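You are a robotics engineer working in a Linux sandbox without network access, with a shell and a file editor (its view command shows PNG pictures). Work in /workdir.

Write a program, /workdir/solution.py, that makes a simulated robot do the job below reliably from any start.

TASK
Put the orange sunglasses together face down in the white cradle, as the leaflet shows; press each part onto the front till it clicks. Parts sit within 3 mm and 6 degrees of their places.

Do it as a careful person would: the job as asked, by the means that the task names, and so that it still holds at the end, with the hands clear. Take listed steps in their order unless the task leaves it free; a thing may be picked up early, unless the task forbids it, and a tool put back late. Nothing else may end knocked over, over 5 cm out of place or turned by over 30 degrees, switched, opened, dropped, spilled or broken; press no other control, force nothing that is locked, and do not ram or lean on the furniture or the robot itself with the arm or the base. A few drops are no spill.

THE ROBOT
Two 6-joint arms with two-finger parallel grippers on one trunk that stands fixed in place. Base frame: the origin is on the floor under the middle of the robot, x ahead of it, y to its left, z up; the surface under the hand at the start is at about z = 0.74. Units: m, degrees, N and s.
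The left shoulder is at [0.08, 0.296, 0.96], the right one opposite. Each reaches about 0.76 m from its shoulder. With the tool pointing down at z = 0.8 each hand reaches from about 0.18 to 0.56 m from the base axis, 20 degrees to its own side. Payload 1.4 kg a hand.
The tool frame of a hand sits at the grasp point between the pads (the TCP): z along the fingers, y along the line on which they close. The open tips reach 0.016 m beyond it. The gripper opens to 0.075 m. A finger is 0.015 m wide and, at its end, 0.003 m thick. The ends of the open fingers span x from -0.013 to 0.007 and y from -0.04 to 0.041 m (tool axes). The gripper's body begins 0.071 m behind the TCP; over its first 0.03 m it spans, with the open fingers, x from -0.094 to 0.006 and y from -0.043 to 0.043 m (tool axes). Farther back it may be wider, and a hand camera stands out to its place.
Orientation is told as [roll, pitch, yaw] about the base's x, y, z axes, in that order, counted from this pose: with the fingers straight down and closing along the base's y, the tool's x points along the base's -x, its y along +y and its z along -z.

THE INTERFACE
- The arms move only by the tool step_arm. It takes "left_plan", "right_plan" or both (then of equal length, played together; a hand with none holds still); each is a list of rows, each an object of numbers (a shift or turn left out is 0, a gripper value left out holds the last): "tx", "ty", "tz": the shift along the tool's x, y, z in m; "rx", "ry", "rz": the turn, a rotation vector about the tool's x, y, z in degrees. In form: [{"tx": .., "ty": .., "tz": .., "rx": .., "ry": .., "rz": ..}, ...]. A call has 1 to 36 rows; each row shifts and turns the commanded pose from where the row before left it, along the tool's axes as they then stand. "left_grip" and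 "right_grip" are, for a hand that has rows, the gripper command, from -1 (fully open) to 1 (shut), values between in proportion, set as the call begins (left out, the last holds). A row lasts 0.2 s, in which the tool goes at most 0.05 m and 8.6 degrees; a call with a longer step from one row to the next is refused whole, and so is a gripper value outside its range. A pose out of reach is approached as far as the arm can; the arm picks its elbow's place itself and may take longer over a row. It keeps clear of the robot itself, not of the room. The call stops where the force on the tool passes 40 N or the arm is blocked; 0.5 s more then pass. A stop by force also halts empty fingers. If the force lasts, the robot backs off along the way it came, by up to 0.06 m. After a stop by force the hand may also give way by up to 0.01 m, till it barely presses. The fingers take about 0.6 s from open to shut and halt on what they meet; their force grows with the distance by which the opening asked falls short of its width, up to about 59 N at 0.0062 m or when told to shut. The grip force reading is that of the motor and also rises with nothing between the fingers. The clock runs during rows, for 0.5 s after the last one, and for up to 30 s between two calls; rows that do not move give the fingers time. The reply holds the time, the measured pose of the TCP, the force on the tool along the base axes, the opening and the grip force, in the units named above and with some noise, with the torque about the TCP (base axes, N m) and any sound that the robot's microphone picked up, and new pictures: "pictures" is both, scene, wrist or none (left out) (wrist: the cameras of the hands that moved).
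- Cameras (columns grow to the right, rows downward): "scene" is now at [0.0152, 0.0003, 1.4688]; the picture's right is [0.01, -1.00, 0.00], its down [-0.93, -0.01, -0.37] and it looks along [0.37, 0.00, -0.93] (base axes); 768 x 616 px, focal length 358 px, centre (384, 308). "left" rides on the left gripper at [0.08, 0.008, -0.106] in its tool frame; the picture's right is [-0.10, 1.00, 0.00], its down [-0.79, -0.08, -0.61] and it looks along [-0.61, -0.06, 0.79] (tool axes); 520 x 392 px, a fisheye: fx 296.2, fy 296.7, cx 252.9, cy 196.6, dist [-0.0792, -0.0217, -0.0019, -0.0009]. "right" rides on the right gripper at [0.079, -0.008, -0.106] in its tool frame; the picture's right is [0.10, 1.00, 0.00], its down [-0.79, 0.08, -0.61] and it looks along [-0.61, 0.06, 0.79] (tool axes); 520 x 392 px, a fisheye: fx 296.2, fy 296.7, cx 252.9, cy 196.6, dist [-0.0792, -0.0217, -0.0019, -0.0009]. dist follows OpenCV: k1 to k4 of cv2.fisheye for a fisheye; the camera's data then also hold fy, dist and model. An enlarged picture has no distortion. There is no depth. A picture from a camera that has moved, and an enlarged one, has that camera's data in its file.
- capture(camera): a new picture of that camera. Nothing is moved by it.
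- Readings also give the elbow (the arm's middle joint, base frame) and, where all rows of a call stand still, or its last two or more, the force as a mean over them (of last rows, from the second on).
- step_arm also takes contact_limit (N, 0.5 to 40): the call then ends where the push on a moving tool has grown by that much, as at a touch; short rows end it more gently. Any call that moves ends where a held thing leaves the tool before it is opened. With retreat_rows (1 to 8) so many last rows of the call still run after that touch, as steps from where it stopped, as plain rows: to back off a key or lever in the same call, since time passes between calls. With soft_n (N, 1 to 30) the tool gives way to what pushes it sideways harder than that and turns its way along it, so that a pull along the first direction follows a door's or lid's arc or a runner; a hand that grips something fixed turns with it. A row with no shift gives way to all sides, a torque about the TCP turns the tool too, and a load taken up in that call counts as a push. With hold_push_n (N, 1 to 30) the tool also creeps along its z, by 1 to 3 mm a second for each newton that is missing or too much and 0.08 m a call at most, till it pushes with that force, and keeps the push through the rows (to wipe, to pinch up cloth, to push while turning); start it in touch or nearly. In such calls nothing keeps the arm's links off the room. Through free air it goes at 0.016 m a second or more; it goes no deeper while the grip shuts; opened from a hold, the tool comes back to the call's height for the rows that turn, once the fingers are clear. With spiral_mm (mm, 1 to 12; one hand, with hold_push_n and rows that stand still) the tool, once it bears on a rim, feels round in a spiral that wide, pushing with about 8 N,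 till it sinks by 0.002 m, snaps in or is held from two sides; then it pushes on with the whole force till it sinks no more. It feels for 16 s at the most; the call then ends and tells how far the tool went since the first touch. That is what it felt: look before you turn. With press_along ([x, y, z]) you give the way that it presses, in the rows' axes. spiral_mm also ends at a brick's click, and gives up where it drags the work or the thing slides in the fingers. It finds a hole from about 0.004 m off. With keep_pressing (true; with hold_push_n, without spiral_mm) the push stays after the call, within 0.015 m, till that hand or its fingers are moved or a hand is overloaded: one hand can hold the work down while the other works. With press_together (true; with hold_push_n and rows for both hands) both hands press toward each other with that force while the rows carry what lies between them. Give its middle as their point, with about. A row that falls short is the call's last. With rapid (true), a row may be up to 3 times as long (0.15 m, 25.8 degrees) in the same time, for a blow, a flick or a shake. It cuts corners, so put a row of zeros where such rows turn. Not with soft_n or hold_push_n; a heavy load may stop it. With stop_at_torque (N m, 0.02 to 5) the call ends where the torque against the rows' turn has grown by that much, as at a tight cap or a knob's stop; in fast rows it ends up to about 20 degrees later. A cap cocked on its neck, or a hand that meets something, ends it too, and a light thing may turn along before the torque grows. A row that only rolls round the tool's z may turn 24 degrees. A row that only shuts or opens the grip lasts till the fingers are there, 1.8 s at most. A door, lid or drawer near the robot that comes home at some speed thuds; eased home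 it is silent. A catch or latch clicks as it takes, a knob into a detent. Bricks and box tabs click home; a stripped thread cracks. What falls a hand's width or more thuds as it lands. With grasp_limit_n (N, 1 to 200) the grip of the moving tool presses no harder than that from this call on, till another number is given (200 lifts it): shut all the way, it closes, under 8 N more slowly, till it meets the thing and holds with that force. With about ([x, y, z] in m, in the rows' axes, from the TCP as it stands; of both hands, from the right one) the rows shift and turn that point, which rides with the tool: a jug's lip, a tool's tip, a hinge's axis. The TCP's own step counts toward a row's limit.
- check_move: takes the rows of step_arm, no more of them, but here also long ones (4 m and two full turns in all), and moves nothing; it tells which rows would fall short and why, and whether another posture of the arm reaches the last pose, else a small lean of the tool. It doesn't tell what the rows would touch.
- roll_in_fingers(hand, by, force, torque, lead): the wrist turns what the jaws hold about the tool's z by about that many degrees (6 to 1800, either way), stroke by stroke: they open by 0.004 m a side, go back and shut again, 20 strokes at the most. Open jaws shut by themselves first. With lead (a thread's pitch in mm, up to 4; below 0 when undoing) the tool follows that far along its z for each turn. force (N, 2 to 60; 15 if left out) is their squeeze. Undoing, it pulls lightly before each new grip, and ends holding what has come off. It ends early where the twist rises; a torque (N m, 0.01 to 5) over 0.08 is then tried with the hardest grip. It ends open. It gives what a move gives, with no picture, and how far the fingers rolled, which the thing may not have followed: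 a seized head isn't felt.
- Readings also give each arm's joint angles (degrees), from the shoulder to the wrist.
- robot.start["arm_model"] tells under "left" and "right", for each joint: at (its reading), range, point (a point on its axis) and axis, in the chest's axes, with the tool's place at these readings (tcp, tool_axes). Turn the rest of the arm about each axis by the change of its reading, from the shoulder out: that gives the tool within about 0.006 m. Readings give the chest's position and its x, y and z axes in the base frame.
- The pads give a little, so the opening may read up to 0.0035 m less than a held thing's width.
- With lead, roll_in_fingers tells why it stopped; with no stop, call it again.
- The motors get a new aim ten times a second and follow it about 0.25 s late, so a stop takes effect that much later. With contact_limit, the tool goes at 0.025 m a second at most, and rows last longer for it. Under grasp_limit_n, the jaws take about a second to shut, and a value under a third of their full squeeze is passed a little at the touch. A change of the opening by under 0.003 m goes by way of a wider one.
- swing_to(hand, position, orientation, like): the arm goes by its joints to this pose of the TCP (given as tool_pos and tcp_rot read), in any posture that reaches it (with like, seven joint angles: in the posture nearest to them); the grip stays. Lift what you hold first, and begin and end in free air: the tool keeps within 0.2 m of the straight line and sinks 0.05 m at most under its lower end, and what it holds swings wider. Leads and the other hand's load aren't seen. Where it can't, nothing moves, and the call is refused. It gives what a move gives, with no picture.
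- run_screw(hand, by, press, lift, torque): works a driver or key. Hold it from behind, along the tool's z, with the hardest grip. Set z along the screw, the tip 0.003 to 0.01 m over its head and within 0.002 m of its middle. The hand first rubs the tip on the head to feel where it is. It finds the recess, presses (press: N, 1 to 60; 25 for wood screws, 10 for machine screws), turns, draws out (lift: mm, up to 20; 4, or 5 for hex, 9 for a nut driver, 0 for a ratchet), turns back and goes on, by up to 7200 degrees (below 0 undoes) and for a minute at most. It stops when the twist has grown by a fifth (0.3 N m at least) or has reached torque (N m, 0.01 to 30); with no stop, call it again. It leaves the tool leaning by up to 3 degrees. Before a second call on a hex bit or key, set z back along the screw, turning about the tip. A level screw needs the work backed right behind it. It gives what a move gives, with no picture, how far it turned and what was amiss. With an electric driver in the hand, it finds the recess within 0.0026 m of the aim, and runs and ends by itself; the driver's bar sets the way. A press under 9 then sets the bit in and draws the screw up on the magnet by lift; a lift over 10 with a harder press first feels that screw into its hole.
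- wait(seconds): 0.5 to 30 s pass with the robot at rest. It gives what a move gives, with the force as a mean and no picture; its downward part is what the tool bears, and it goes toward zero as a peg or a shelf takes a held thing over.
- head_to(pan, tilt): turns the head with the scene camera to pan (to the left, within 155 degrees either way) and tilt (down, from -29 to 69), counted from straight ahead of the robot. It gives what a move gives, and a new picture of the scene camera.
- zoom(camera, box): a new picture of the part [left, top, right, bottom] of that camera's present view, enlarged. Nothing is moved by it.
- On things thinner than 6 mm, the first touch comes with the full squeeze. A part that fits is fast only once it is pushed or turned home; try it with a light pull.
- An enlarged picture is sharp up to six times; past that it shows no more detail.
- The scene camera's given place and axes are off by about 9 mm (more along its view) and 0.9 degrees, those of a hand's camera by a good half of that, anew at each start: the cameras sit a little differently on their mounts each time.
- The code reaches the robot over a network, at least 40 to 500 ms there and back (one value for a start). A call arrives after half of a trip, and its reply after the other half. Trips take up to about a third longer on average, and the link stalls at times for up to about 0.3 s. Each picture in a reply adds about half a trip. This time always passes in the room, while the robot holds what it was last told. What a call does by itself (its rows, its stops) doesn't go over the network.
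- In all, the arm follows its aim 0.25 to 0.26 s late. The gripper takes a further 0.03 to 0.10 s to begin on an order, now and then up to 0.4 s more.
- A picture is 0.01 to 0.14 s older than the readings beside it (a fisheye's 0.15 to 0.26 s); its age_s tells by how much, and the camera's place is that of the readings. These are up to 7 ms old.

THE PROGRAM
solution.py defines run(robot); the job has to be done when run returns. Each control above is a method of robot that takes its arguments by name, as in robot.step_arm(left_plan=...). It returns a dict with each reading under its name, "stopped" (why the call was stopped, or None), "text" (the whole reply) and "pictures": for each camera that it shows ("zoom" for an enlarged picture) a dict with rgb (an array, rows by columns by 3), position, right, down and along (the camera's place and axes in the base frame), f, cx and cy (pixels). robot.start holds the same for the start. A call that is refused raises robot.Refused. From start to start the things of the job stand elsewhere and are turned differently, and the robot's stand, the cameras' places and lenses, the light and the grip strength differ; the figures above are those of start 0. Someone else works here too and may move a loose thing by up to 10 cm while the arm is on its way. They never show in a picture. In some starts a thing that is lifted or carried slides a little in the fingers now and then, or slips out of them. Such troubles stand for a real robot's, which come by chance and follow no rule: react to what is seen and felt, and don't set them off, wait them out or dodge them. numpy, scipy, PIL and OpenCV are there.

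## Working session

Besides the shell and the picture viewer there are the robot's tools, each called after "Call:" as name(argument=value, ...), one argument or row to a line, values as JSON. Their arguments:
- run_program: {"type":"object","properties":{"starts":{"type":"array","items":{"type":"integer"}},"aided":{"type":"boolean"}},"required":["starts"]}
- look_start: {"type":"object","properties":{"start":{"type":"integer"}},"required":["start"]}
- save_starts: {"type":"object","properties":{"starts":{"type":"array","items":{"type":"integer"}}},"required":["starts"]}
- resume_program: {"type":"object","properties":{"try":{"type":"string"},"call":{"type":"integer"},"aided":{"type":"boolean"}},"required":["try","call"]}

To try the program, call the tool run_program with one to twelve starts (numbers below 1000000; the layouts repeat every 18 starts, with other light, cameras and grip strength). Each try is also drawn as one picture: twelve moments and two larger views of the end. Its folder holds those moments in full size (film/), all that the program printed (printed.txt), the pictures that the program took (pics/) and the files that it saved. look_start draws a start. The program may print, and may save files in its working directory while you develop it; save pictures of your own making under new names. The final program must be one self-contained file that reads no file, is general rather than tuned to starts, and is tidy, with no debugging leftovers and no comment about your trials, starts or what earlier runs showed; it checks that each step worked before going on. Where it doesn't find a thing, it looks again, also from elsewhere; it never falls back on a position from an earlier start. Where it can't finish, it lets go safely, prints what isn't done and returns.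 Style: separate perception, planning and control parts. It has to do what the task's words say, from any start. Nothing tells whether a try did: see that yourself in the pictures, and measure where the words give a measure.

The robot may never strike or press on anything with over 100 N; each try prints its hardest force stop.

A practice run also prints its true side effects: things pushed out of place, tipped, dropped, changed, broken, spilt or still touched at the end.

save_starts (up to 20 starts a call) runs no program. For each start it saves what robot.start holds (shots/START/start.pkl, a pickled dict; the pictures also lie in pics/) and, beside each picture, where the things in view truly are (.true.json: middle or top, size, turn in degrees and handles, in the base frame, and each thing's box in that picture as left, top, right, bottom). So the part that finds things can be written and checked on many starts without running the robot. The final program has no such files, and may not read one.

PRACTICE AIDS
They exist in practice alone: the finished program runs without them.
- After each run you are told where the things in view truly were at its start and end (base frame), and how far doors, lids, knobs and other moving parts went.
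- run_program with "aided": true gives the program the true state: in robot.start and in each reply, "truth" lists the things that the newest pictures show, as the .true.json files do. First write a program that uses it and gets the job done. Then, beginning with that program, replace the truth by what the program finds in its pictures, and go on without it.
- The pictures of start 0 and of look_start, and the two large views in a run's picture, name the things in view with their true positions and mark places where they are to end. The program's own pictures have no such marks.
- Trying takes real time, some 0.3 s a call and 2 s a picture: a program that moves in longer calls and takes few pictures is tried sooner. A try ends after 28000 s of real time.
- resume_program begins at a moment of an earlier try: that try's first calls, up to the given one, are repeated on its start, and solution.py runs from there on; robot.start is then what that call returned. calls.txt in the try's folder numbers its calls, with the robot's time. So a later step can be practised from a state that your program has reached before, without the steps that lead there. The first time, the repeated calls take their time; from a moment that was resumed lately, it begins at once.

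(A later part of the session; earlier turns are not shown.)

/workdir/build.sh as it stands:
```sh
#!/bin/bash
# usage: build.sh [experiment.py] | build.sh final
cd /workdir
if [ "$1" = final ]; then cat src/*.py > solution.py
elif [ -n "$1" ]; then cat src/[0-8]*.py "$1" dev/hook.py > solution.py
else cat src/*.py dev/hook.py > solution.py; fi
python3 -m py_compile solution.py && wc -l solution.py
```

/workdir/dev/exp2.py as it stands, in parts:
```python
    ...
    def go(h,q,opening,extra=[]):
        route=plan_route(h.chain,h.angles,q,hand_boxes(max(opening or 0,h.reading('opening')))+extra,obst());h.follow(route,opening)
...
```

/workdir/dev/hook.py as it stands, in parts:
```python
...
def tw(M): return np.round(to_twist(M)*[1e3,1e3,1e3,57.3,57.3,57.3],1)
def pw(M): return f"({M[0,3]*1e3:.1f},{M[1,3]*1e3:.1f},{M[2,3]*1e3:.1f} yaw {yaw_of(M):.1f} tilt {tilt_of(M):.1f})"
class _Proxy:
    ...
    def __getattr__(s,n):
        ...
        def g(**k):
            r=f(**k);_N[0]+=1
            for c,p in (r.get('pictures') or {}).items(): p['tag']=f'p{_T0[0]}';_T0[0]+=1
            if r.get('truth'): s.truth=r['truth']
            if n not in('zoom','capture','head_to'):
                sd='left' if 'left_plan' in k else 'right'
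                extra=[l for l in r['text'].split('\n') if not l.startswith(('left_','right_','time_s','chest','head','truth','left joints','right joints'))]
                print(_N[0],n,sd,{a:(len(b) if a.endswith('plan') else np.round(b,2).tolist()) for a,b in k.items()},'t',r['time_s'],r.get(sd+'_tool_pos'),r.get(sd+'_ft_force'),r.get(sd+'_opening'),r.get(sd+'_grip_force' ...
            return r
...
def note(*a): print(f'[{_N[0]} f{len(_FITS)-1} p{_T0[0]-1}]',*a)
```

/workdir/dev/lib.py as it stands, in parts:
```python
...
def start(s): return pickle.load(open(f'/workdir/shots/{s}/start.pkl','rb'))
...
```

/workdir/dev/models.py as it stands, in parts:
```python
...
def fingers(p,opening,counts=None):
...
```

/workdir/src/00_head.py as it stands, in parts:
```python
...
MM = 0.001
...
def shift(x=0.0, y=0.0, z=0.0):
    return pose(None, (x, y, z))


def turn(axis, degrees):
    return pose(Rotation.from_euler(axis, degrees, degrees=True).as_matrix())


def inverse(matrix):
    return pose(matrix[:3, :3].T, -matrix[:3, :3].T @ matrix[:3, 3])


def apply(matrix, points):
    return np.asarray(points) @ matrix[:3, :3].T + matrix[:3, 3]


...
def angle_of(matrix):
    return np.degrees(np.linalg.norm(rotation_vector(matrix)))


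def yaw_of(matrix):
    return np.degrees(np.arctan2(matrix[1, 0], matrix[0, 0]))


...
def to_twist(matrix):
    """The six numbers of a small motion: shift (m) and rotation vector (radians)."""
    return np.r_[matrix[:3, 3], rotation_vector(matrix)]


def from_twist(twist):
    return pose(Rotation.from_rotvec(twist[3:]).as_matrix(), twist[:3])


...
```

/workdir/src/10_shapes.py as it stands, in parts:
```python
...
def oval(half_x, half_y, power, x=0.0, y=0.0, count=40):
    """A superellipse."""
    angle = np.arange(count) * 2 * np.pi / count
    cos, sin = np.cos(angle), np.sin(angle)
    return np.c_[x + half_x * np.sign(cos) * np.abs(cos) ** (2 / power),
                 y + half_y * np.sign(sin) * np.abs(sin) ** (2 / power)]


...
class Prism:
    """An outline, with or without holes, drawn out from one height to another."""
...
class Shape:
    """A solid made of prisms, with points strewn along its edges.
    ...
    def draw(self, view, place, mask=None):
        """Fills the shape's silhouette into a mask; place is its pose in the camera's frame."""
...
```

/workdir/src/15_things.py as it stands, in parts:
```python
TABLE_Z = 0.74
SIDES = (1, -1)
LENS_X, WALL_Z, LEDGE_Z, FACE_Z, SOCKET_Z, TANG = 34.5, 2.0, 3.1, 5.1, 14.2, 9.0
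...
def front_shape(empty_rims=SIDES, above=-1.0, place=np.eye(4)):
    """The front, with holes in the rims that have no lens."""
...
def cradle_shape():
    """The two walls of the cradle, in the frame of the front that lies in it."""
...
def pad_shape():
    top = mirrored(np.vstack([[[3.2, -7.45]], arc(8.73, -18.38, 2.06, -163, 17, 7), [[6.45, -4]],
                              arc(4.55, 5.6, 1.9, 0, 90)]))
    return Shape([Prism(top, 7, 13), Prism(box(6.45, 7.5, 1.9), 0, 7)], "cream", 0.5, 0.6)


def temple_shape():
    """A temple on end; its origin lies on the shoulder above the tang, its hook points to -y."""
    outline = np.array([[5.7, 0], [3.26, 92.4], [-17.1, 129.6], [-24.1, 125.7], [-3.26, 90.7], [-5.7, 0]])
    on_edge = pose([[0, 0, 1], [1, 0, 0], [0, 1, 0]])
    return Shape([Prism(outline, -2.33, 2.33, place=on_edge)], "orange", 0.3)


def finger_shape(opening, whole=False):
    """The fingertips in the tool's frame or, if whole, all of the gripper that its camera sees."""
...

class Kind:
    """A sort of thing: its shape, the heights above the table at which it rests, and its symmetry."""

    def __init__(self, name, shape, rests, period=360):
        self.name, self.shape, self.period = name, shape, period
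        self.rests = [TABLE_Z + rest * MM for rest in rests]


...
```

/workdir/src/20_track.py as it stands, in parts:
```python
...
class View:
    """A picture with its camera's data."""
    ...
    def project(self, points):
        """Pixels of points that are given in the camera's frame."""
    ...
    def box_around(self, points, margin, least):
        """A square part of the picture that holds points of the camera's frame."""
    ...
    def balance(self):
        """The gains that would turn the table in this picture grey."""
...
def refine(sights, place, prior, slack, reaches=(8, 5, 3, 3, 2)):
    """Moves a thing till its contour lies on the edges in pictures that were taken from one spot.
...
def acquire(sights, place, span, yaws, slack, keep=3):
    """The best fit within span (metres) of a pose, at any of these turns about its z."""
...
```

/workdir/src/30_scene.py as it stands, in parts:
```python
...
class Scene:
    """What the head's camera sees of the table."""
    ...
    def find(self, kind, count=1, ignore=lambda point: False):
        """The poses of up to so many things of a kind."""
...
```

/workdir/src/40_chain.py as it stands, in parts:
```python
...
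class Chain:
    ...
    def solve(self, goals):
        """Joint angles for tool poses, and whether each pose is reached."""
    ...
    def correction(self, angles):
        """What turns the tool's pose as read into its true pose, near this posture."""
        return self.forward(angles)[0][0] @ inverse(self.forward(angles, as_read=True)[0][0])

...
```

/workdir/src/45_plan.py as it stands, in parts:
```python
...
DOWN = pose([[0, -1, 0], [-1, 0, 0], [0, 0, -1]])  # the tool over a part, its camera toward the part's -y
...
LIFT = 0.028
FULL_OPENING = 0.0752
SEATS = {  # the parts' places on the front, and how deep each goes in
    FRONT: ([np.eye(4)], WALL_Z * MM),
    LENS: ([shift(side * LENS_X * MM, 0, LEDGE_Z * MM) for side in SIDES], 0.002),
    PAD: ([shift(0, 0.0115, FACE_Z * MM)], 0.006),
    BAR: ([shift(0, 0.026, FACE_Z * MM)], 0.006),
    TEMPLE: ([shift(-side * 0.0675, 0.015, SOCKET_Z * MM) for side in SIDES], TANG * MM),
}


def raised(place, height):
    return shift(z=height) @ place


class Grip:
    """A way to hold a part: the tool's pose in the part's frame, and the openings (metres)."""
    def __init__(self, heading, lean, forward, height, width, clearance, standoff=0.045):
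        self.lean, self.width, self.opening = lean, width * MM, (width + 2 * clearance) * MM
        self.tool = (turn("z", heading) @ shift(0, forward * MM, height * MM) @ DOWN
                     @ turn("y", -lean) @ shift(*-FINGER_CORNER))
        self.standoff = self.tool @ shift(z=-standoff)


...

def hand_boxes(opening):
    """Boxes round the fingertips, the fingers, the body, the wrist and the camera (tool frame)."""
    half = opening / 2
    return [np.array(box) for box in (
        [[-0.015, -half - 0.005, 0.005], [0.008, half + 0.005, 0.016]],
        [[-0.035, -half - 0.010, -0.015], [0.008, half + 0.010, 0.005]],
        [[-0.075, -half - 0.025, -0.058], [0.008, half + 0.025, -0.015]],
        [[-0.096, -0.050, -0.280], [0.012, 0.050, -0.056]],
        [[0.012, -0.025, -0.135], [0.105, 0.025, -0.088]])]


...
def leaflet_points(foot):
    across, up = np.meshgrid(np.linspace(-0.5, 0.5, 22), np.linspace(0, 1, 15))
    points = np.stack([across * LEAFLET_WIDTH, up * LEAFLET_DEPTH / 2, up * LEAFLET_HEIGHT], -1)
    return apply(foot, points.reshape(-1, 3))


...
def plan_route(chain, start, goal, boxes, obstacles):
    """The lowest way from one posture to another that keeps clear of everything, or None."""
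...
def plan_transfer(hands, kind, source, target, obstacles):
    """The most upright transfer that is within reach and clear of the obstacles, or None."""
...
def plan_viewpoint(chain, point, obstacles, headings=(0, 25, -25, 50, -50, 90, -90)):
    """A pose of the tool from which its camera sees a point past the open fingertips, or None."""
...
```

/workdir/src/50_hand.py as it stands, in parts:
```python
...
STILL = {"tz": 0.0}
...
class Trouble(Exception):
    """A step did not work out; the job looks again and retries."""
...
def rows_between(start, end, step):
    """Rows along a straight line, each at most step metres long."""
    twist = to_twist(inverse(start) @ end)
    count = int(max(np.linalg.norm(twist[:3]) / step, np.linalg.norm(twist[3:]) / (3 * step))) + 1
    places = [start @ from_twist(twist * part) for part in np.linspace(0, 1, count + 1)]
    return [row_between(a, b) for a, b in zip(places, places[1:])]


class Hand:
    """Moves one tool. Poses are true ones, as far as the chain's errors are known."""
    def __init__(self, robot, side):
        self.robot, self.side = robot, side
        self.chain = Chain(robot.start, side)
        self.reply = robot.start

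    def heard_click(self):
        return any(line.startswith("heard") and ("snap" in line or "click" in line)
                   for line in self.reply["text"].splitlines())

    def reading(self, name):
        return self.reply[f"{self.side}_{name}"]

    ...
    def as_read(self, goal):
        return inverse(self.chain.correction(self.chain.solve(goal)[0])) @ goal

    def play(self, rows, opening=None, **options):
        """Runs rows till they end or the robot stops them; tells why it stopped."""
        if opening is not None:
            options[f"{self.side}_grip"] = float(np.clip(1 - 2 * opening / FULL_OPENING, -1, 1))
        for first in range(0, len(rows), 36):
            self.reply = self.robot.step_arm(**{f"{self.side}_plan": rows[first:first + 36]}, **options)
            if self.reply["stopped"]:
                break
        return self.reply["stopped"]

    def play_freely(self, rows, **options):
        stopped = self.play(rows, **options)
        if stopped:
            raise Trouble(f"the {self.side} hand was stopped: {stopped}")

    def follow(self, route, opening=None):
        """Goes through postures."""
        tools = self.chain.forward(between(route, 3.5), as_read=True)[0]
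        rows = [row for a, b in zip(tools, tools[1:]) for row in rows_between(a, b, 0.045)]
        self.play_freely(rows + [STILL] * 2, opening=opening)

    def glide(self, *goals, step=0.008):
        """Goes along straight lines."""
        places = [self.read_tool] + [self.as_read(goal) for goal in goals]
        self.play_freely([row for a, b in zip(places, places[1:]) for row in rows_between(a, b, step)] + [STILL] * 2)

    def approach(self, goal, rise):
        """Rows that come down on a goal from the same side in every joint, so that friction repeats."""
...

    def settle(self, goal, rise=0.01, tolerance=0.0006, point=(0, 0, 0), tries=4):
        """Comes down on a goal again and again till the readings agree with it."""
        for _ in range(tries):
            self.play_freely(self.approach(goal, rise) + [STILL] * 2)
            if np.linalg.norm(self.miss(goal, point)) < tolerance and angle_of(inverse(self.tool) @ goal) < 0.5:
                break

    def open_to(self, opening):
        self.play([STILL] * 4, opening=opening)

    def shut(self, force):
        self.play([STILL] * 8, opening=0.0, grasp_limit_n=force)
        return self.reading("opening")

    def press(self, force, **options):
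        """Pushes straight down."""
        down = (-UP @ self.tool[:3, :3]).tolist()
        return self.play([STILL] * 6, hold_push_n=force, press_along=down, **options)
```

View /workdir/pics/t1.png

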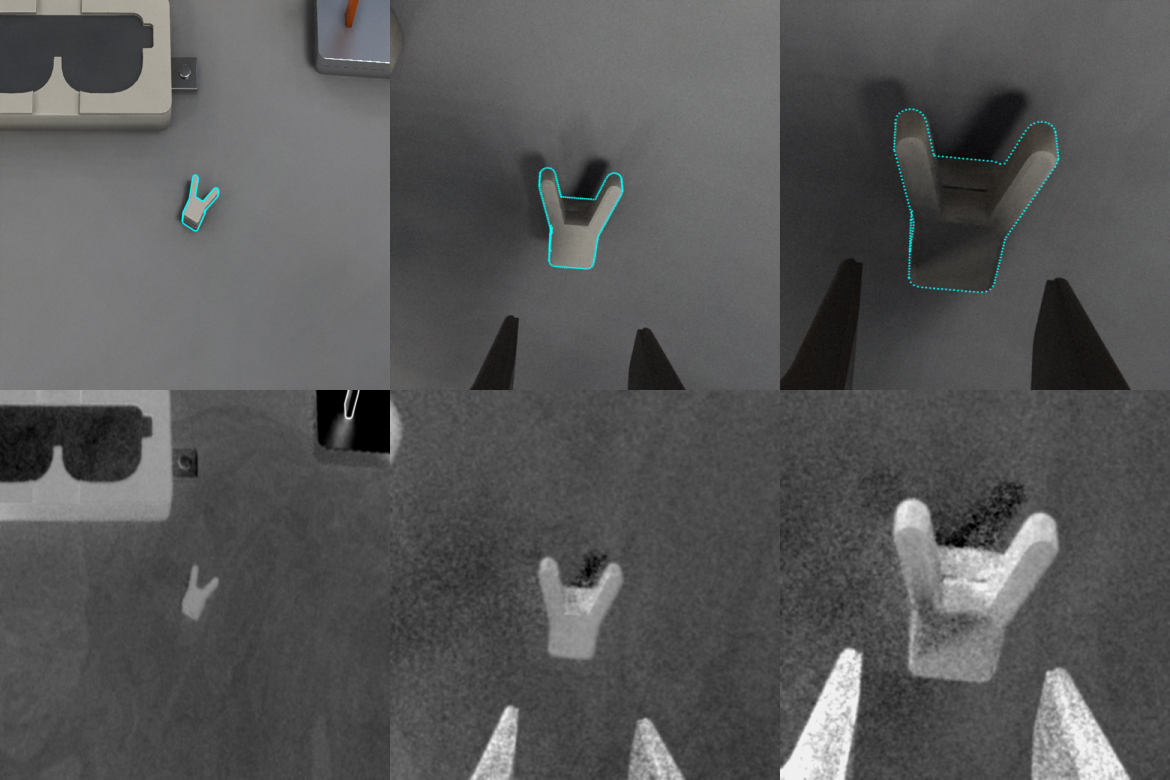

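```bash
cd /workdir; cat > src/35_eye.py <<'E'

# ======================================================================================
# Perception: measuring with a hand's camera
# ======================================================================================

def widened(mask, pixels):
    return cv2.dilate(mask, cv2.getStructuringElement(cv2.MORPH_ELLIPSE, (2 * int(pixels) + 1,) * 2))


class Work:
    """The cradle and what has been put together in it so far."""

    def __init__(self, cradle):
        self.cradle = cradle
        self.play = np.eye(4)  # how the front lies in the cradle
        self.fitted = []  # kinds and seats

    def place_of(self, seat):
        return self.cradle @ self.play @ seat

    def sights(self, view, place, hidden):
        """Sights of the cradle and of the front in it, for the cradle at a pose in the camera's frame."""
        if not self.fitted:
            return [(CRADLE.shape, view, hidden)]
        glazed = [np.sign(seat[0, 3]) for kind, seat in self.fitted if kind is LENS]
        front = front_shape([side for side in SIDES if side not in glazed], WALL_Z + 0.5, self.play)
        parts = np.zeros_like(hidden)
        for kind, seat in self.fitted:
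            if kind not in (FRONT, LENS):
                kind.shape.draw(view, place @ self.play @ seat, parts)
        hidden = hidden | widened(parts, view.focal / 120)
        return [(CRADLE.shape, view, front.draw(view, place, hidden.copy())), (front, view, hidden)]


class Eye:
    """The camera of a hand."""

    def __init__(self, robot, hand):
        self.robot, self.hand = robot, hand
        self.optics = View(robot.start["pictures"][hand.side])
        self.given_mount = inverse(hand.read_tool) @ self.optics.camera
        self.mount = self.given_mount
        self.balance = 1.0

    def capture(self):
        return View(self.robot.capture(camera=self.hand.side)["pictures"][self.hand.side], self.balance)

    def enlarge(self, points, margin):
        """An enlarged picture of points that are given in the base frame."""
        box = self.optics.box_around(apply(inverse(self.hand.tool @ self.mount), points), margin, 80)
        return View(self.robot.zoom(camera=self.hand.side, box=box)["pictures"]["zoom"], self.balance)

    def balance_colours(self):
        self.balance = self.balance * self.capture().balance()

    def camera(self, view):
        """The true pose from which a picture was just taken."""
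        return self.hand.chain.correction(self.hand.angles) @ view.camera @ inverse(self.given_mount) @ self.mount

    def covered(self, view, load=None):
        """A mask of what the gripper hides, and the load in it."""
        tool = inverse(self.mount)
        mask = finger_shape(self.hand.reading("opening") + 0.0005, whole=True).draw(view, tool)
        if load:
            load.kind.shape.draw(view, tool @ load.place, mask)
        return widened(mask, 2 + view.focal / 200)

    def finger_sight(self):
        """An enlarged picture of the fingertips as they stand, with their roots masked."""
        given = inverse(self.given_mount)
        tips = np.array([[0.007, -0.042, 0.016], [0.007, 0.042, 0.016], [0.007, 0.0, -0.024]])
        box = self.optics.box_around(apply(given, tips), 0.012, 80)
        view = View(self.robot.zoom(camera=self.hand.side, box=box)["pictures"]["zoom"])
        roots = np.zeros(view.size[::-1], np.uint8)
        roots[int(view.project(apply(given, tips[2]))[1]):] = 1
        return finger_shape(self.hand.reading("opening")), view, roots

    def calibrate(self, sights):
        """Finds how the camera sits on the hand from sights of the fingers; tells whether it did."""
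        given = inverse(self.given_mount)
        slack = (0.004,) * 3 + (0.006,) * 3
        first = acquire(sights[:1], given, 0.016, (0,), slack)
        fit = refine(sights, first.place, given, slack, (14, 10, 8, 5, 3, 3, 2))
        if fit.support > 0.6:
            self.mount = inverse(fit.place)
        return fit.support > 0.6

    def learn(self, view, fit, known, spread):
        """Corrects the arm's model by a fit of a thing whose pose is known within spread."""
        seen = self.camera(view) @ fit.place
        axes = np.kron(np.eye(2), seen[:3, :3])
        doubt = np.linalg.inv(fit.information / 10 + np.eye(6)) + np.diag(np.array(spread) ** 2)
        self.hand.chain.learn(self.hand.angles, seen, known, axes @ doubt @ axes.T)

    def locate(self, shape, expected, span, yaws=(0,), tilt=0.015, learning=False):
        """The pose of a level thing within span of where it is expected, or None."""
        view = self.enlarge(apply(expected, shape.points), span + 0.008)
        fit = acquire([(shape, view, self.covered(view))], inverse(self.camera(view)) @ expected, span, yaws,
                      (0.02, 0.02, 0.003 + span / 4, tilt, tilt, 0.3))
        if fit.support < 0.55 or fit.count < 40:
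            return None
        if learning:
            self.learn(view, fit, expected, (0.02, 0.02, 0.003, 0.01, 0.01, 0.1))
        return self.camera(view) @ fit.place

    def fit_work(self, view, work, hidden, span, tilt):
        """The fit of the cradle with what is in it, or None. It corrects the arm's model, too."""
        expected = inverse(self.camera(view)) @ work.cradle
        slack = (0.02, 0.02, 0.003 + span / 4, tilt, tilt, 0.2)
        yaws = (0,) if span < 0.02 else (-8, -4, 0, 4, 8)
        rough = acquire(work.sights(view, expected, hidden)[::-1], expected, span, yaws, slack, len(yaws) // 2 + 1)
        fit = refine(work.sights(view, rough.place, hidden), rough.place, expected, slack, (4, 3, 2, 2))
        if fit.support < 0.55 or fit.count < 80:
            return None
        self.learn(view, fit, work.cradle, (0.003, 0.003, 0.002, 0.005, 0.005, 0.01))
        return fit

    def locate_work(self, work, load=None, span=0.012, tilt=0.015):
        """The pose of the cradle as this hand sees it, or None."""
        view = self.capture()
        fit = self.fit_work(view, work, self.covered(view, load), span, tilt)
        return fit and self.camera(view) @ fit.place

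    def inspect(self, work, kind, seat):
        """How a part lies in the frame of its seat, or None if it isn't near. Updates the front's play."""
        view = self.enlarge(apply(work.cradle, CRADLE.shape.points), 0.008)
        hidden = self.covered(view)
        fit = self.fit_work(view, work, hidden, 0.012, 0.02)
        if fit is None:
            return None
        if work.fitted:
            walls, front = work.sights(view, fit.place, hidden)
            fit = refine([walls], fit.place, fit.place, (0.002, 0.002, 0.002, 0.01, 0.01, 0.02), (3, 2))
            lying = refine([front], fit.place, fit.place, (0.002, 0.002, 1e-4, 1e-3, 1e-3, 0.03), (4, 3, 2))
            work.play = inverse(fit.place) @ lying.place @ work.play
            note('play', round(lying.support, 2), tw(work.play))
        seated = self.camera(view) @ fit.place @ work.play @ seat
        close = self.enlarge(apply(seated, kind.shape.points), 0.012)
        seated = inverse(self.camera(close)) @ seated
        part = acquire([(kind.seated_shape, close, self.covered(close))], seated, 0.012, (-8, 0, 8),
                       (0.01, 0.01, 0.004, 0.05, 0.05, 0.2))
        note('part', round(part.support, 2), tw(inverse(seated) @ part.place))
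        return inverse(seated) @ part.place if part.support > 0.45 else None

    def measure_load(self, load, slack):
        """The fit, in the tool's frame, of the part in the fingers."""
        view = self.enlarge(apply(self.hand.tool @ load.place, load.kind.shape.points), 0.01)
        fit = acquire([(load.kind.shape, view, self.covered(view))], inverse(self.mount) @ load.place,
                      0.006, (0,), slack, keep=1)
        fit.place = self.mount @ fit.place
        return fit
E
python3 - <<'E'
def sub(f,a,b,n=1):
    s=open(f).read();assert s.count(a)>=1,(f,a);open(f,'w').write(s.replace(a,b) if n==0 else s.replace(a,b,n))
s=open('src/15_things.py').read()
s=s[:s.index('class Kind:')]+'''def lens_shape(above=-1.0):
    return Shape([Prism(oval(26, 20.5, 2.8), 0, 4)], "green", 0.7, above=above)


class Kind:
    """A sort of thing: its shape, the heights above the table at which it rests, and its symmetry."""

    def __init__(self, name, shape, rests, period=360, seated_shape=None):
        self.name, self.shape, self.period = name, shape, period
        self.seated_shape = seated_shape or shape
        self.rests = [TABLE_Z + rest * MM for rest in rests]


CRADLE = Kind("cradle", cradle_shape(), [22])
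FRONT = Kind("front", front_shape(), [24, 0], seated_shape=front_shape(above=WALL_Z + 0.5))
LENS = Kind("lens", lens_shape(), [24, 0], 180, lens_shape(above=2.0))
PAD = Kind("nose pad", pad_shape(), [0])
BAR = Kind("brow bar", Shape([Prism(box(42.5, 4.5, 4.4), 0, 12)], "black", 0.7), [0], 180)
TEMPLE = Kind("temple", temple_shape(), [20])
'''
open('src/15_things.py','w').write(s)
sub('src/45_plan.py','''SEATS = {  # the parts' places on the front, and how deep each goes in
    FRONT: ([np.eye(4)], WALL_Z * MM),
    LENS: ([shift(side * LENS_X * MM, 0, LEDGE_Z * MM) for side in SIDES], 0.002),
    PAD: ([shift(0, 0.0115, FACE_Z * MM)], 0.006),
    BAR: ([shift(0, 0.026, FACE_Z * MM)], 0.006),
    TEMPLE: ([shift(-side * 0.0675, 0.015, SOCKET_Z * MM) for side in SIDES], TANG * MM),
}
''','''

class Step:
    """A part to put in: its seat on the front, how deep it goes in, and the height where it hangs free."""

    def __init__(self, kind, x, y, z, depth, hover):
        self.kind, self.seat = kind, shift(x * MM, y * MM, z * MM)
        self.depth, self.hover = depth * MM, hover * MM
        self.name = {1: "right ", 0: "", -1: "left "}[np.sign(x)] + kind.name


STEPS = [Step(FRONT, 0, 0, 0, WALL_Z, 7),
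         *[Step(LENS, side * LENS_X, 0, LEDGE_Z, FACE_Z - LEDGE_Z, 14) for side in SIDES],
         Step(PAD, 0, 11.5, FACE_Z, 6, 10),
         Step(BAR, 0, 26, FACE_Z, 6, 16),
         *[Step(TEMPLE, -side * 67.5, 15, SOCKET_Z, TANG, 14) for side in SIDES]]
''')
sub('src/45_plan.py','''def hand_boxes(opening):''','''class Load:
    """A part in the fingers: its pose in the tool's frame, the grip, and the opening that holds it."""

    def __init__(self, kind, place, grip, width):
        self.kind, self.place, self.grip, self.width = kind, place, grip, width

    def box(self):
        points = apply(self.place, self.kind.shape.points)
        return np.array([points.min(0), points.max(0)])


def hand_boxes(opening):''')
sub('src/50_hand.py','''        self.reply = robot.start

    def heard_click(self):
        return any(line.startswith("heard") and ("snap" in line or "click" in line)
                   for line in self.reply["text"].splitlines())
''','''        self.reply = robot.start
        self.eye = Eye(robot, self)
        self.load = None
        self.clicks = 0
''')
sub('src/50_hand.py','''            if self.reply["stopped"]:
                break
''','''            self.clicks += sum(line.startswith("heard") and ("snap" in line or "click" in line)
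                               for line in self.reply["text"].splitlines())
            if self.reply["stopped"]:
                break
''')
sub('src/50_hand.py','''    def settle(self, goal, rise=0.01, tolerance=0.0006, point=(0, 0, 0), tries=4):
        """Comes down on a goal again and again till the readings agree with it."""
        for _ in range(tries):
            self.play_freely(self.approach(goal, rise) + [STILL] * 2)
            if np.linalg.norm(self.miss(goal, point)) < tolerance and angle_of(inverse(self.tool) @ goal) < 0.5:
                break
''','''    def is_at(self, goal, tolerance, point=(0, 0, 0)):
        miss = self.miss(goal, point) * [1, 1, 0.5]
        return np.linalg.norm(miss) < tolerance and angle_of(inverse(self.tool) @ goal) < 0.4 + 400 * tolerance

    def settle(self, goal, rise=0.01, tolerance=0.0005, point=(0, 0, 0), tries=6):
        """Comes down on a goal again and again till the readings agree with it."""
        aim = goal
        for _ in range(tries):
            self.play_freely(self.approach(aim, rise) + [STILL] * 2)
            if self.is_at(goal, tolerance, point):
                break
            gain = 0.65 if self.is_at(goal, 0.0015, point) else 1.0
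            aim = self.tool @ from_twist(gain * to_twist(inverse(self.tool) @ goal))

    def sink(self, depth):
        """Goes straight down; tells why it stopped, if it did."""
        return self.play(rows_between(self.read_tool, self.as_read(raised(self.tool, -depth)), 0.004) + [STILL] * 2)
''')
E
cat > src/60_job.py <<'E'

# ======================================================================================
# Control: the job
# ======================================================================================

ATTEMPTS = 1
GRIP_FORCE = 40


class Job:
    """Takes the leaflet's steps one by one, checking each."""

    def __init__(self, robot):
        self.hands = [Hand(robot, side) for side in ("left", "right")]
        self.parks = {hand: hand.chain.solve(shift(0.22, side * 0.5, 0.96) @ turn("z", -90) @ DOWN)[0][0]
                      for hand, side in zip(self.hands, SIDES)}
        self.scene = Scene(robot)
        self.work = None
        self.loose_temples = []
        self.busy = None  # the hand that is out over the table

    # ---- getting about

    def obstacles(self, but=None):
        """Points on the tall things."""
        temples = self.loose_temples + [self.work.place_of(seat) for kind, seat in self.work.fitted if kind is TEMPLE]
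        clouds = [apply(place, TEMPLE.shape.points[::20]) for place in temples
                  if but is None or np.linalg.norm(place[:3, 3] - but[:3, 3]) > 0.03]
        return np.vstack([leaflet_points(self.scene.leaflet), *clouds])

    def move(self, hand, angles, opening=None):
        boxes = hand_boxes(max(opening or 0, hand.reading("opening"))) + ([hand.load.box()] if hand.load else [])
        route = plan_route(hand.chain, hand.angles, angles, boxes, self.obstacles())
        if route is None:
            raise Trouble(f"the {hand.side} hand has no free way")
        hand.follow(route, opening)

    def park(self):
        if self.busy:
            self.move(self.busy, self.parks[self.busy])
            self.busy = None

    def travel(self, hand, goal, opening=None):
        if self.busy is not hand:
            self.park()
        self.busy = hand
        self.move(hand, hand.chain.solve(goal)[0][0], opening)

    def view_work(self, hand):
        viewpoint = plan_viewpoint(hand.chain, self.work.cradle[:3, 3], self.obstacles())
        if viewpoint is None:
            raise Trouble(f"the {hand.side} hand can't look at the cradle")
        self.travel(hand, viewpoint, FULL_OPENING)

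    # ---- looking

    def prepare(self):
        """Clears the view, and learns where the cradle is and how the arms and cameras err."""
        for hand in self.hands:
            hand.follow([hand.angles, self.parks[hand]])
        for hand in self.hands:
            sights = []
            for opening in (FULL_OPENING, 0.038, 0.012):
                hand.open_to(opening)
                sights.append(hand.eye.finger_sight())
            calibrated = hand.eye.calibrate(sights)
            note('calib', calibrated, tw(inverse(hand.eye.given_mount) @ hand.eye.mount))
        self.scene.look()
        self.work = Work(self.scene.find(CRADLE)[0])
        self.loose_temples = self.scene.find(TEMPLE, 2)
        note('cradle', pw(self.work.cradle))
        for hand in self.hands[::-1]:
            self.view_work(hand)
            hand.eye.balance_colours()
            for span, tilt in ((0.05, 0.06), (0.012, 0.03)):
                seen = hand.eye.locate_work(self.work, None, span, tilt)
            note('cradle', pw(seen), np.round(hand.chain.errors * np.r_[[57.3] * 6, 1e3, 1e3], 1))

    def find_loose(self, kind):
        """The poses of the parts of a kind that are not yet fitted."""
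        def in_cradle(point):
            return np.all(np.abs(apply(inverse(self.work.cradle), point)[:2]) < [0.085, 0.05])

        self.park()
        self.scene.look()
        count = sum(step.kind is kind for step in STEPS) - sum(fitted is kind for fitted, _ in self.work.fitted)
        found = self.scene.find(kind, count, in_cradle)
        if kind is TEMPLE:
            self.loose_temples = found
        note('found', [pw(place) for place in found])
        return sorted(found, key=lambda place: -place[1, 3])

    # ---- handling a part

    def pick(self, kind, transfer):
        hand, grip, place = transfer.hand, transfer.grip, transfer.source

        def locate(span, **options):
            seen = hand.eye.locate(kind.shape, place, span, **options)
            if seen is None:
                raise Trouble(f"the {kind.name} is not where it was")
            note('seen', pw(seen), tw(inverse(seen @ grip.tool) @ hand.tool))
            return seen

        self.travel(hand, place @ grip.standoff, grip.opening)
        place = locate(0.025, yaws=(-8, -4, 0, 4, 8), learning=True)
        if kind is TEMPLE:
            hand.settle(place @ grip.standoff, tolerance=0.0015)
            place = locate(0.006)
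            hand.glide(place @ grip.tool)
            place = locate(0.006)
            hand.glide(place @ grip.tool)
        else:
            hand.settle(raised(place @ grip.tool, 0.014), tolerance=0.0015)
            place = locate(0.006)
            hand.settle(place @ grip.tool, 0.016, 0.001, tries=3)
        place = locate(0.004)
        tool = hand.tool
        width = hand.shut(GRIP_FORCE)
        note('width', width)
        if abs(width + 0.001 - grip.width) > 0.003:
            raise Trouble(f"the fingers missed the {kind.name}")
        hand.load = Load(kind, inverse(tool) @ place, grip, width)
        hand.glide(raised(hand.tool, LIFT))
        self.loose_temples = [other for other in self.loose_temples
                              if kind is not TEMPLE or np.linalg.norm(other[:3, 3] - place[:3, 3]) > 0.04]
        fit = hand.eye.measure_load(hand.load, (0.002, 0.002, 0.001, 0.015, 0.015, 0.05))
        note('held', round(fit.support, 2), tw(inverse(hand.load.place) @ fit.place), tw(grip.tool @ fit.place))
        hand.load.place = fit.place
        if kind is TEMPLE: hand.eye.enlarge(apply(hand.tool @ fit.place, np.array([[0, 0, -.01], [0, 0, .005]])), .01)

    def check_load(self, hand):
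        """Makes sure that the part is still held, and follows it if it has slid."""
        load = hand.load
        if hand.reading("opening") < load.width - 0.002:
            hand.load = None
            raise Trouble(f"the {load.kind.name} slipped out")
        fit = hand.eye.measure_load(load, (0.003, 0.003, 0.003, 0.03, 0.03, 0.05))
        note('check', round(fit.support, 2), tw(inverse(load.place) @ fit.place))

    def align(self, hand, step):
        """Brings the load to hang over its seat; gives the seat's pose as this hand sees it."""
        load = hand.load
        self.travel(hand, raised(self.work.place_of(step.seat) @ inverse(load.place), step.hover + 0.014))
        for look in range(5):
            if look < 2:
                self.check_load(hand)
            cradle = hand.eye.locate_work(self.work, load)
            if cradle is None:
                raise Trouble("the cradle is not to be seen")
            target = cradle @ self.work.play @ step.seat
            hover = raised(target @ inverse(load.place), step.hover)
            note('hover', pw(cradle), tw(inverse(target) @ hand.tool @ load.place))
            if look and hand.is_at(hover, 0.0006, load.place[:3, 3]):
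                break
            hand.settle(hover, point=load.place[:3, 3])
        return target

    def insert(self, hand, step, target):
        """Lowers the load into its seat, presses it home if the grip allows that, and lets go."""
        load = hand.load
        off = lambda: tw(inverse(target) @ hand.tool @ load.place)
        height = (hand.tool @ load.place)[2, 3] - target[2, 3]
        if step.kind in (FRONT, LENS):
            hand.sink(height - 0.0003)
            note('down', off(), hand.reading('ft_force'))
        else:
            hand.sink(height - step.depth + 0.003)
            note('down', off(), hand.reading('ft_force'))
            near = apply(target, load.kind.shape.points[load.kind.shape.points[:, 2] < .015])
            hand.eye.enlarge(near, .015)
            for force in (4, 8, 14):
                hand.press(force)
                note('press', force, off(), hand.reading('ft_force'), hand.clicks)
                if hand.clicks:
                    break
            hand.eye.enlarge(near, .015)
            if not hand.clicks:
                hand.press(14, spiral_mm=4)
                note('spiral', off(), hand.reply['stopped'], hand.clicks)
                hand.eye.enlarge(near, .015)
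        hand.open_to(load.width + (0.02 if step.kind is TEMPLE else 0.007))
        note('open', off())
        hand.load = None
        hand.glide(target @ load.grip.standoff if step.kind is TEMPLE else raised(hand.tool, LIFT))

    def press_home(self, hand, step, target, grip):
        """Presses on the middle of a part with the shut fingertips."""
        top = step.kind.shape.points[:, 2].max() / MM + 0.6
        touch = target @ Grip(grip.heading, grip.lean, -5, top, 0, 0).tool
        hand.open_to(0.0)
        hand.settle(raised(touch, 0.005), tolerance=0.0015, tries=3)
        for force in (5, 10, 16):
            hand.press(force)
            note('finger', force, tw(inverse(touch) @ hand.tool), hand.reading('ft_force'), hand.clicks)
            if hand.clicks:
                break
        hand.glide(raised(hand.tool, LIFT))

    def attempt(self, step):
        sources = self.find_loose(step.kind)
        if not sources:
            raise Trouble(f"no {step.kind.name} is to be seen")
        transfer = plan_transfer(self.hands, step.kind, sources[0], self.work.place_of(step.seat),
                                 self.obstacles(sources[0]))
        if transfer is None:
            raise Trouble(f"the {step.kind.name} is out of reach")
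        hand = transfer.hand
        note('==', step.name, hand.side, 'lean', transfer.grip.lean)
        self.pick(step.kind, transfer)
        target = self.align(hand, step)
        hand.clicks = 0
        self.insert(hand, step, target)
        if step.kind in (LENS, PAD, BAR) and not hand.clicks:
            self.press_home(hand, step, target, transfer.grip)
        if step.kind is TEMPLE: self.work.fitted.append((step.kind, step.seat))
        self.view_work(hand)
        lies = hand.eye.inspect(self.work, step.kind, step.seat)
        if step.kind is FRONT:
            self.work.play = shift(*lies[:2, 3]) @ turn("z", yaw_of(lies))
        if step.kind is not TEMPLE: self.work.fitted.append((step.kind, step.seat))

    def do(self):
        self.prepare()
        for step in STEPS:
            self.attempt(step)
        self.park()


def run(robot):
    Job(robot).do()
E
python3 - <<'E'
s=open('/workdir/src/45_plan.py').read()
s=s.replace('''        self.lean, self.width, self.opening = lean, width * MM, (width + 2 * clearance) * MM''','''        self.heading, self.lean = heading, lean
        self.width, self.opening = width * MM, (width + 2 * clearance) * MM''')
open('/workdir/src/45_plan.py','w').write(s)
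E
./build.sh
```

```text
1451 solution.py
```

Call:
run_program(
  starts=[0],
  aided=true,
)

```text
start 0: the program ran to its end; ended at 651 s after 322 calls; force stops 0; side effects: none; picture: runs/013_start0/film.png
truly, at the start (base frame, m): frame front middle [0.533, 0.283, 0.771], turned -83.0 degrees; sun lens middle [0.328, 0.321, 0.766], turned -62.0 degrees; sun lens middle [0.371, 0.242, 0.766], turned -62.0 degrees; nose pad middle [0.365, -0.057, 0.746], turned 61.0 degrees; brow bar middle [0.561, 0.12, 0.746], turned 107.0 degrees; temple arm middle [0.478, -0.18, 0.82], turned -94.0 degrees; temple arm middle [0.474, -0.24, 0.82], turned -94.0 degrees; lens holder middle [0.349, 0.281, 0.752], turned -62.0 degrees; frame rest middle [0.53, 0.283, 0.752], turned -83.0 degrees; temple holder middle [0.485, -0.21, 0.75], turned -94.0 degrees
truly, at the end (base frame, m): frame front middle [0.46, 0.05, 0.769], turned -89.0 degrees; sun lens middle [0.458, 0.016, 0.767], turned 91.0 degrees; sun lens middle [0.457, 0.085, 0.767], turned -90.0 degrees; nose pad middle [0.462, 0.05, 0.773], turned -88.0 degrees; brow bar middle [0.483, 0.051, 0.773], turned 91.0 degrees; temple arm middle [0.462, 0.119, 0.836], turned -93.0 degrees; temple arm middle [0.474, -0.24, 0.82], turned -94.0 degrees; temple holder middle [0.485, -0.21, 0.75], turned -94.0 degrees; lens holder middle [0.349, 0.281, 0.752], turned -62.0 degrees; leaflet middle [0.752, -0.045, 0.873], turned -89.0 degrees; frame rest middle [0.53, 0.283, 0.752], turned -83.0 degrees; temple bar middle [0.485, 0.78, 0.748], turned -90.0 degrees
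3.2 -94.2   0.6  -0.    1. ]
[259 f118 p98] seen (490.5,-181.7,756.5 yaw -91.9 tilt 0.6) [ -1.5   1.4 -84.8   0.2  -0.1   0.6]
[261 f119 p99] seen (495.8,-179.6,751.4 yaw -90.9 tilt 0.4) [ 1.2 -1.2 -7.   1.   0.4  0.8]
[263 f120 p100] seen (498.4,-178.7,748.5 yaw -89.9 tilt 0.2) [-0.6  0.2 -3.6  0.4 -0.3  0.5]
[264 f120 p100] width 0.0041
[266 f121 p101] held 1.0 [-1.4 -0.5 -0.2  0.   0.3  2.6] [-1.2  0.8 -3.3 -0.3  0.2  3.2]
[269 f122 p103] check 1.0 [-0.2 -0.   0.2  0.1  0.1  0.8]
[270 f124 p104] hover (458.1,52.0,761.9 yaw -90.4 tilt 0.6) [-2.9 -4.6 31.5 -0.5  0.8  1.5]
[277 f125 p105] check 1.0 [-0.2 -0.   0.2  0.1  0.1  0.9]
[278 f127 p106] hover (458.6,51.5,762.2 yaw -90.4 tilt 0.3) [-1.  -1.2 13.3  0.1 -0.3  0. ]
[285 f129 p107] hover (458.2,52.1,762.2 yaw -90.2 tilt 0.2) [ 2.1 -1.5  8.7 -0.4 -0.2  0.1]
[290 f131 p108] hover (457.6,51.7,761.4 yaw -90.1 tilt 0.3) [-0.4  0.7 15.1 -0.2  0.2 -0.2]
[295 f133 p109] hover (457.7,52.1,762.0 yaw -90.2 tilt 0.2) [ 0.6 -0.6 12.4 -0.1 -0.1  0.1]
[302 f133 p109] down [ 0.3  0.5 10.3 -0.   0.  -0.1] [2.3, 2.8, 1.5]
[304 f133 p110] press 4 [ 1.7  0.7  0.4  0.2 -0.4  0.3] [1.9, 5.6, 6.8] 0
[305 f133 p110] press 8 [ 1.1  1.8 -0.3  0.5 -0.2  0.4] [0.5, 3.9, 8.3] 0
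[306 f133 p110] press 14 [ 0.6  3.8 -1.9  1.  -0.1  0.5] [-2.9, 1.5, 14.9] 0
[308 f133 p111] spiral [-1.6 11.4 -7.4  5.3  0.2  0. ] stopped in row 6 (right hand): it sank and bears again, or is held from two sides; the commanded pose is now the measured one 1
[310 f133 p112] open [-2.  11.6 -6.5  5.3  0.3  0.1]
[313 f137 p113] play 0.86 [ 0.9 -0.3  0.   0.  -0.   0.7]
[314 f138 p114] part 0.95 [ -1.7   0.9  -0.5  -0.1   0.2 -12.7]
[317 f139 p116] found ['(482.6,-237.1,760.0 yaw -94.6 tilt 0.0)']
[317 f139 p116] == right temple right lean 15
[319 f140 p117] seen (484.9,-240.7,759.0 yaw -90.4 tilt 0.6) [  6.6   3.6 -87.9   0.4   0.7   3.1]
Traceback (most recent call last):
  File "solution.py", line 1448, in run
    try: _run(_Proxy(robot))
         ~~~~^^^^^^^^^^^^^^^
  File "solution.py", line 1398, in run
    Job(robot).do()
    ~~~~~~~~~~~~~^^
  File "solution.py", line 1393, in do
    self.attempt(step)
    ~~~~~~~~~~~~^^^^^^
  File "solution.py", line 1377, in attempt
    self.pick(step.kind, transfer)
    ~~~~~~~~~^^^^^^^^^^^^^^^^^^^^^
  File "solution.py", line 1276, in pick
    place = locate(0.006)
  File "solution.py", line 1268, in locate
    raise Trouble(f"the {kind.name} is not where it was")
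<run_path>.Trouble: the temple is not where it was
```

```bash
cd /workdir; head -95 runs/013_start0/printed.txt | cut -c1-150
```

```text
[8 f1 p2] calib True [ 3.8 -3.1 -8.3  0.1  0.3  0.5]
[14 f3 p5] calib True [-7.6 -0.2  6.3  0.1 -0.2 -0.2]
[18 f6 p9] cradle (457.5,51.9,762.0 yaw -89.9 tilt 0.0)
[22 f10 p12] cradle (457.4,52.0,762.0 yaw -89.9 tilt 0.1) [-0.3  0.2  0.2  0.7 -1.7  1.6  5.3 -3.8]
[27 f14 p15] cradle (458.8,51.1,763.0 yaw -89.8 tilt 0.2) [ 0.5  0.  -0.2 -1.9  1.8 -2.4 -7.4 -2.5]
[31 f16 p18] found ['(530.1,284.7,764.0 yaw -83.0 tilt 0.0)']
[31 f16 p18] == front left lean 0
[33 f17 p19] seen (532.4,284.2,763.5 yaw -83.0 tilt 0.4) [  2.8   0.8 -51.5  -0.7  -1.2   0.6]
[36 f18 p20] seen (532.6,284.9,763.6 yaw -83.1 tilt 0.5) [  1.    0.1 -13.1   0.1   0.3  -0.1]
[39 f19 p21] seen (531.3,284.7,763.3 yaw -83.0 tilt 0.6) [-1.2 -0.1  0.5  0.1 -0.1 -0.2]
[40 f19 p21] width 0.0211
[42 f20 p22] held 0.99 [0.2 0.7 0.7 0.1 0.1 0.2] [-0.  -0.5  1.2  0.   0.3 -0. ]
[44 f21 p23] check 0.97 [-0.  -0.  -0.   0.1 -0.   0. ]
[45 f23 p24] hover (457.1,51.8,762.1 yaw -89.8 tilt 0.2) [-0.6 -3.7 26.1 -0.3 -0.1 -0.9]
[49 f24 p25] check 0.96 [-0.1 -0.1  0.   0.1 -0.1  0. ]
[50 f26 p26] hover (457.3,51.9,762.3 yaw -89.9 tilt 0.2) [ 0.4  0.2  7.1 -0.   0.4 -0. ]
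[51 f26 p26] down [ 0.6  0.2  0.8 -0.   0.4 -0.1] [-1.2, -0.2, 1.8]
[52 f26 p26] open [ 0.3 -0.   0.6 -0.   0.3 -0. ]
[56 f29 p28] part 0.86 [ 0.5 -1.1  1.5  0.2  1.   0.5]
[60 f31 p31] found ['(371.1,242.9,764.0 yaw 118.4 tilt 0.0)', '(328.2,321.9,764.0 yaw 118.1 tilt 0.0)']
[60 f31 p31] == right lens left lean 0
[63 f32 p32] seen (328.0,321.3,762.2 yaw 118.5 tilt 0.1) [ -2.5  -1.7 -48.    0.3  -0.7   1.1]
[65 f33 p33] seen (328.1,322.5,762.1 yaw 118.6 tilt 0.6) [  0.    0.8 -14.4  -0.3   0.5  -0.8]
[68 f34 p34] seen (327.8,322.7,761.4 yaw 118.7 tilt 1.2) [-0.5 -0.1 -0.3  0.4  0.6  0.2]
[69 f34 p34] width 0.0398
[71 f35 p35] held 0.72 [-0.  -0.6  0.1 -0.1 -0.1 -0.4] [-0.3 -0.3 -0.2  0.2 -0.7 -0.3]
[74 f36 p36] check 0.8 [-0.   0.2  0.9  1.4  0.7  0.4]
[75 f38 p37] hover (457.4,51.8,762.2 yaw -90.2 tilt 0.4) [ 1.8  0.6 32.   0.9 -0.7  0.7]
[79 f39 p38] check 0.84 [0.2 0.2 0.5 1.3 0.3 0.6]
[80 f41 p39] hover (458.3,52.4,762.1 yaw -89.9 tilt 0.5) [ 1.2 -1.5 14.7 -0.   0.1 -0. ]
[84 f43 p40] hover (458.0,52.3,761.9 yaw -89.9 tilt 0.5) [ 0.5 -0.  14.8  0.1  0.1 -0. ]
[91 f45 p41] hover (457.9,52.2,762.0 yaw -89.9 tilt 0.4) [ 0.6  0.  15.2 -0.   0.1 -0.2]
[97 f47 p42] hover (457.6,52.0,761.7 yaw -89.9 tilt 0.5) [ 0.1  0.8 14.6  0.1 -0.   0.2]
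[104 f47 p42] down [ 1.7  1.2  3.2  0.4 -0.3 -0.1] [-2.2, 0.7, 1.4]
[105 f47 p42] open [ 2.5  2.7  1.6  0.5 -0.4 -0. ]
[110 f47 p42] finger 5 [ 0.1 -0.5  1.4 -0.1 -0.1  0.1] [2.9, -3.2, 8.9] 1
[113 f51 p43] play 0.82 [-0.3 -0.3  0.   0.   0.   0. ]
[114 f52 p44] part 1.0 [ 0.5  1.1 -2.  -0.5 -0.1  0.2]
[117 f53 p46] found ['(371.1,242.9,764.0 yaw 118.3 tilt 0.0)']
[117 f53 p46] == left lens left lean 0
[119 f54 p47] seen (372.2,243.4,762.0 yaw -61.4 tilt 0.1) [  3.6  -2.5 -45.7  -0.6   0.8   1.2]
[121 f55 p48] seen (371.4,243.8,761.8 yaw -61.5 tilt 0.3) [ -1.   -0.2 -15.8  -0.1   0.2  -0.5]
[123 f56 p49] seen (371.5,244.1,762.0 yaw -61.5 tilt 0.5) [-0.9 -0.1  0.5 -0.4  0.2 -0. ]
[124 f56 p49] width 0.0398
[126 f57 p50] held 0.84 [ 0.  -0.1  0.3 -0.1 -0.2 -0. ] [-0.8 -0.1  0.9 -0.5 -0.5 -0. ]
[128 f58 p51] check 0.63 [ 0.3 -0.1 -0.1  0.3  0.8  0.1]
[129 f60 p52] hover (457.4,51.6,761.6 yaw -90.1 tilt 0.6) [ 1.9  1.2 33.4  0.5 -1.7  0.9]
[136 f61 p53] check 0.83 [ 0.4 -0.1 -0.3 -0.1  0.7  0.1]
[137 f63 p54] hover (458.0,52.3,762.1 yaw -89.9 tilt 0.3) [ 1.3 -0.4 14.1  0.4  0.5 -0.4]
[141 f65 p55] hover (457.8,52.0,762.0 yaw -89.9 tilt 0.2) [-0.2  0.1 14.1 -0.3  0.2  0.3]
[142 f65 p55] down [-0.6  0.   1.1 -0.4  0.3  0.2] [4.0, -2.9, 7.1]
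[143 f65 p55] open [-0.   2.3  1.2  0.2  0.2 -0. ]
[148 f65 p55] finger 5 [-0.3 -0.7  1.4 -0.1  0.3  0. ] [3.4, -3.9, 10.2] 1
[151 f69 p56] play 0.78 [-0.1 -0.1  0.  -0.   0.  -0.2]
[152 f70 p57] part 1.0 [-0.3  0.9 -3.3 -0.6 -0.1 -0.8]
[157 f73 p61] found ['(359.8,-51.3,740.0 yaw 60.6 tilt 0.0)']
[157 f73 p61] == nose pad right lean 15
[160 f74 p62] seen (359.2,-50.3,737.8 yaw 61.6 tilt 0.3) [ -1.7   1.5 -52.8   0.5   1.    0.9]
[162 f75 p63] seen (360.2,-49.6,738.3 yaw 61.5 tilt 0.5) [ -4.4   1.5 -11.9  -0.4   0.4  -0.1]
[165 f76 p64] seen (359.8,-49.4,737.9 yaw 61.4 tilt 0.5) [ 0.7 -0.4 -0.2  0.2 -0.  -0.1]
[166 f76 p64] width 0.0122
[168 f77 p65] held 0.82 [ 0.5 -1.1  1.4 -0.1 -0.  -0.6] [ 0.  -0.3  1.4 -0.1  0.3 -0.7]
[171 f78 p66] check 0.66 [ 0.1 -0.3  0.3  0.1 -0.1 -0. ]
[172 f80 p67] hover (456.5,51.6,762.6 yaw -89.8 tilt 0.2) [-0.7  0.6 26.  -0.7  0.5  0.5]
[179 f81 p68] check 0.75 [ 0.1 -0.3  0.3  0.1 -0.1  0.1]
[180 f83 p69] hover (457.4,51.4,762.8 yaw -89.8 tilt 0.2) [ 0.3 -1.7  8.6 -0.2 -0.3 -0. ]
[187 f85 p70] hover (457.3,51.5,761.7 yaw -89.9 tilt 0.1) [ 0.5  0.2 11.8  0.   0.1  0.3]
[194 f87 p71] hover (457.3,51.7,762.1 yaw -89.8 tilt 0.1) [-0.5  0.5 12.1  0.1  0.   0. ]
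[198 f89 p72] hover (457.3,52.0,762.0 yaw -89.8 tilt 0.1) [ 0.3 -0.1  9.5 -0.1  0.  -0. ]
[199 f89 p72] down [ 0.8 -1.4  3.  -0.3 -0.1  0.2] [3.3, 3.8, 4.2]
[201 f89 p73] press 4 [ 0.6 -0.8  2.7 -0.2  0.   0.1] [3.3, 2.7, 5.9] 0
[202 f89 p73] press 8 [ 0.4 -0.5  1.8 -0.2  0.   0.2] [-0.3, 0.5, 9.5] 0
[203 f89 p73] press 14 [ 0.3 -0.4  0.  -0.1  0.2  0.4] [-1.7, -0.5, 13.5] 0
[205 f89 p74] spiral [-2.   0.5 -1.9 -0.   0.3  0.6] stopped in row 6 (right hand): it sank and bears again, or is held from two sides; the commanded 
[207 f89 p75] open [-2.2  5.  -2.7  1.1  0.4  0.4]
[210 f93 p76] play 0.92 [ 0.2 -1.1  0.  -0.  -0.  -0. ]
[211 f94 p77] part 0.84 [-1.4  1.2 -2.3 -0.3 -0.9  1.1]
[214 f95 p79] found ['(561.3,121.9,740.0 yaw 106.9 tilt 0.0)']
[214 f95 p79] == brow bar left lean 20
[216 f96 p80] seen (562.8,121.9,738.5 yaw -73.0 tilt 0.3) [  3.8  -4.7 -47.7  -0.3   1.1  -0.2]
[219 f97 p81] seen (563.3,121.1,737.9 yaw -72.9 tilt 1.0) [ -3.4  -1.  -13.1  -0.7   0.6   0. ]
[222 f98 p82] seen (563.3,120.7,737.1 yaw -72.8 tilt 1.3) [ 0.1  0.1 -0.8  0.   0.4 -0.1]
[223 f98 p82] width 0.0082
[225 f99 p83] held 1.0 [-0.4  0.1  0.7  0.7  0.2  0. ] [ 0.1  0.1 -0.1  0.8 -0.3 -0.1]
[227 f100 p84] check 1.0 [-0.2 -0.   0.2 -0.2  0.2  0. ]
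[228 f102 p85] hover (457.3,51.0,761.7 yaw -90.1 tilt 0.2) [-4.5 -1.7 35.3 -0.1  0.3  0.5]
[231 f103 p86] check 0.99 [-0.1 -0.1  0.1 -0.2  0.1  0.2]
[232 f105 p87] hover (458.3,52.6,761.6 yaw -89.9 tilt 0.2) [ 2.3 -1.8 16.3  0.2  0.1 -0.3]
[234 f107 p88] hover (457.9,52.2,761.9 yaw -89.9 tilt 0.2) [-0.5  0.1 15.8 -0.2  0.  -0. ]
[239 f109 p89] hover (457.8,52.1,761.8 yaw -89.9 tilt 0.1) [ 0.3  0.3 16.3 -0.1 -0.1 -0.1]
[240 f109 p89] down [ 0.3 -0.7  3.9 -0.4 -0.  -0.1] [-0.4, 0.3, 4.4]
[242 f109 p90] press 4 [ 0.7 -0.4  3.5 -0.4 -0.3 -0.1] [0.0, 0.6, 6.4] 0
[243 f109 p90] press 8 [ 1.2 -0.2  2.6 -0.3 -0.4 -0.2] [-5.1, 3.3, 5.4] 0
[244 f109 p90] press 14 [ 1.7 -1.3 -3.8 -0.3 -0.5 -0.3] [1.1, 0.2, 16.3] 1
[246 f109 p91] open [ 1.9  0.3 -5.7 -0.1 -0.6 -0.2]
```

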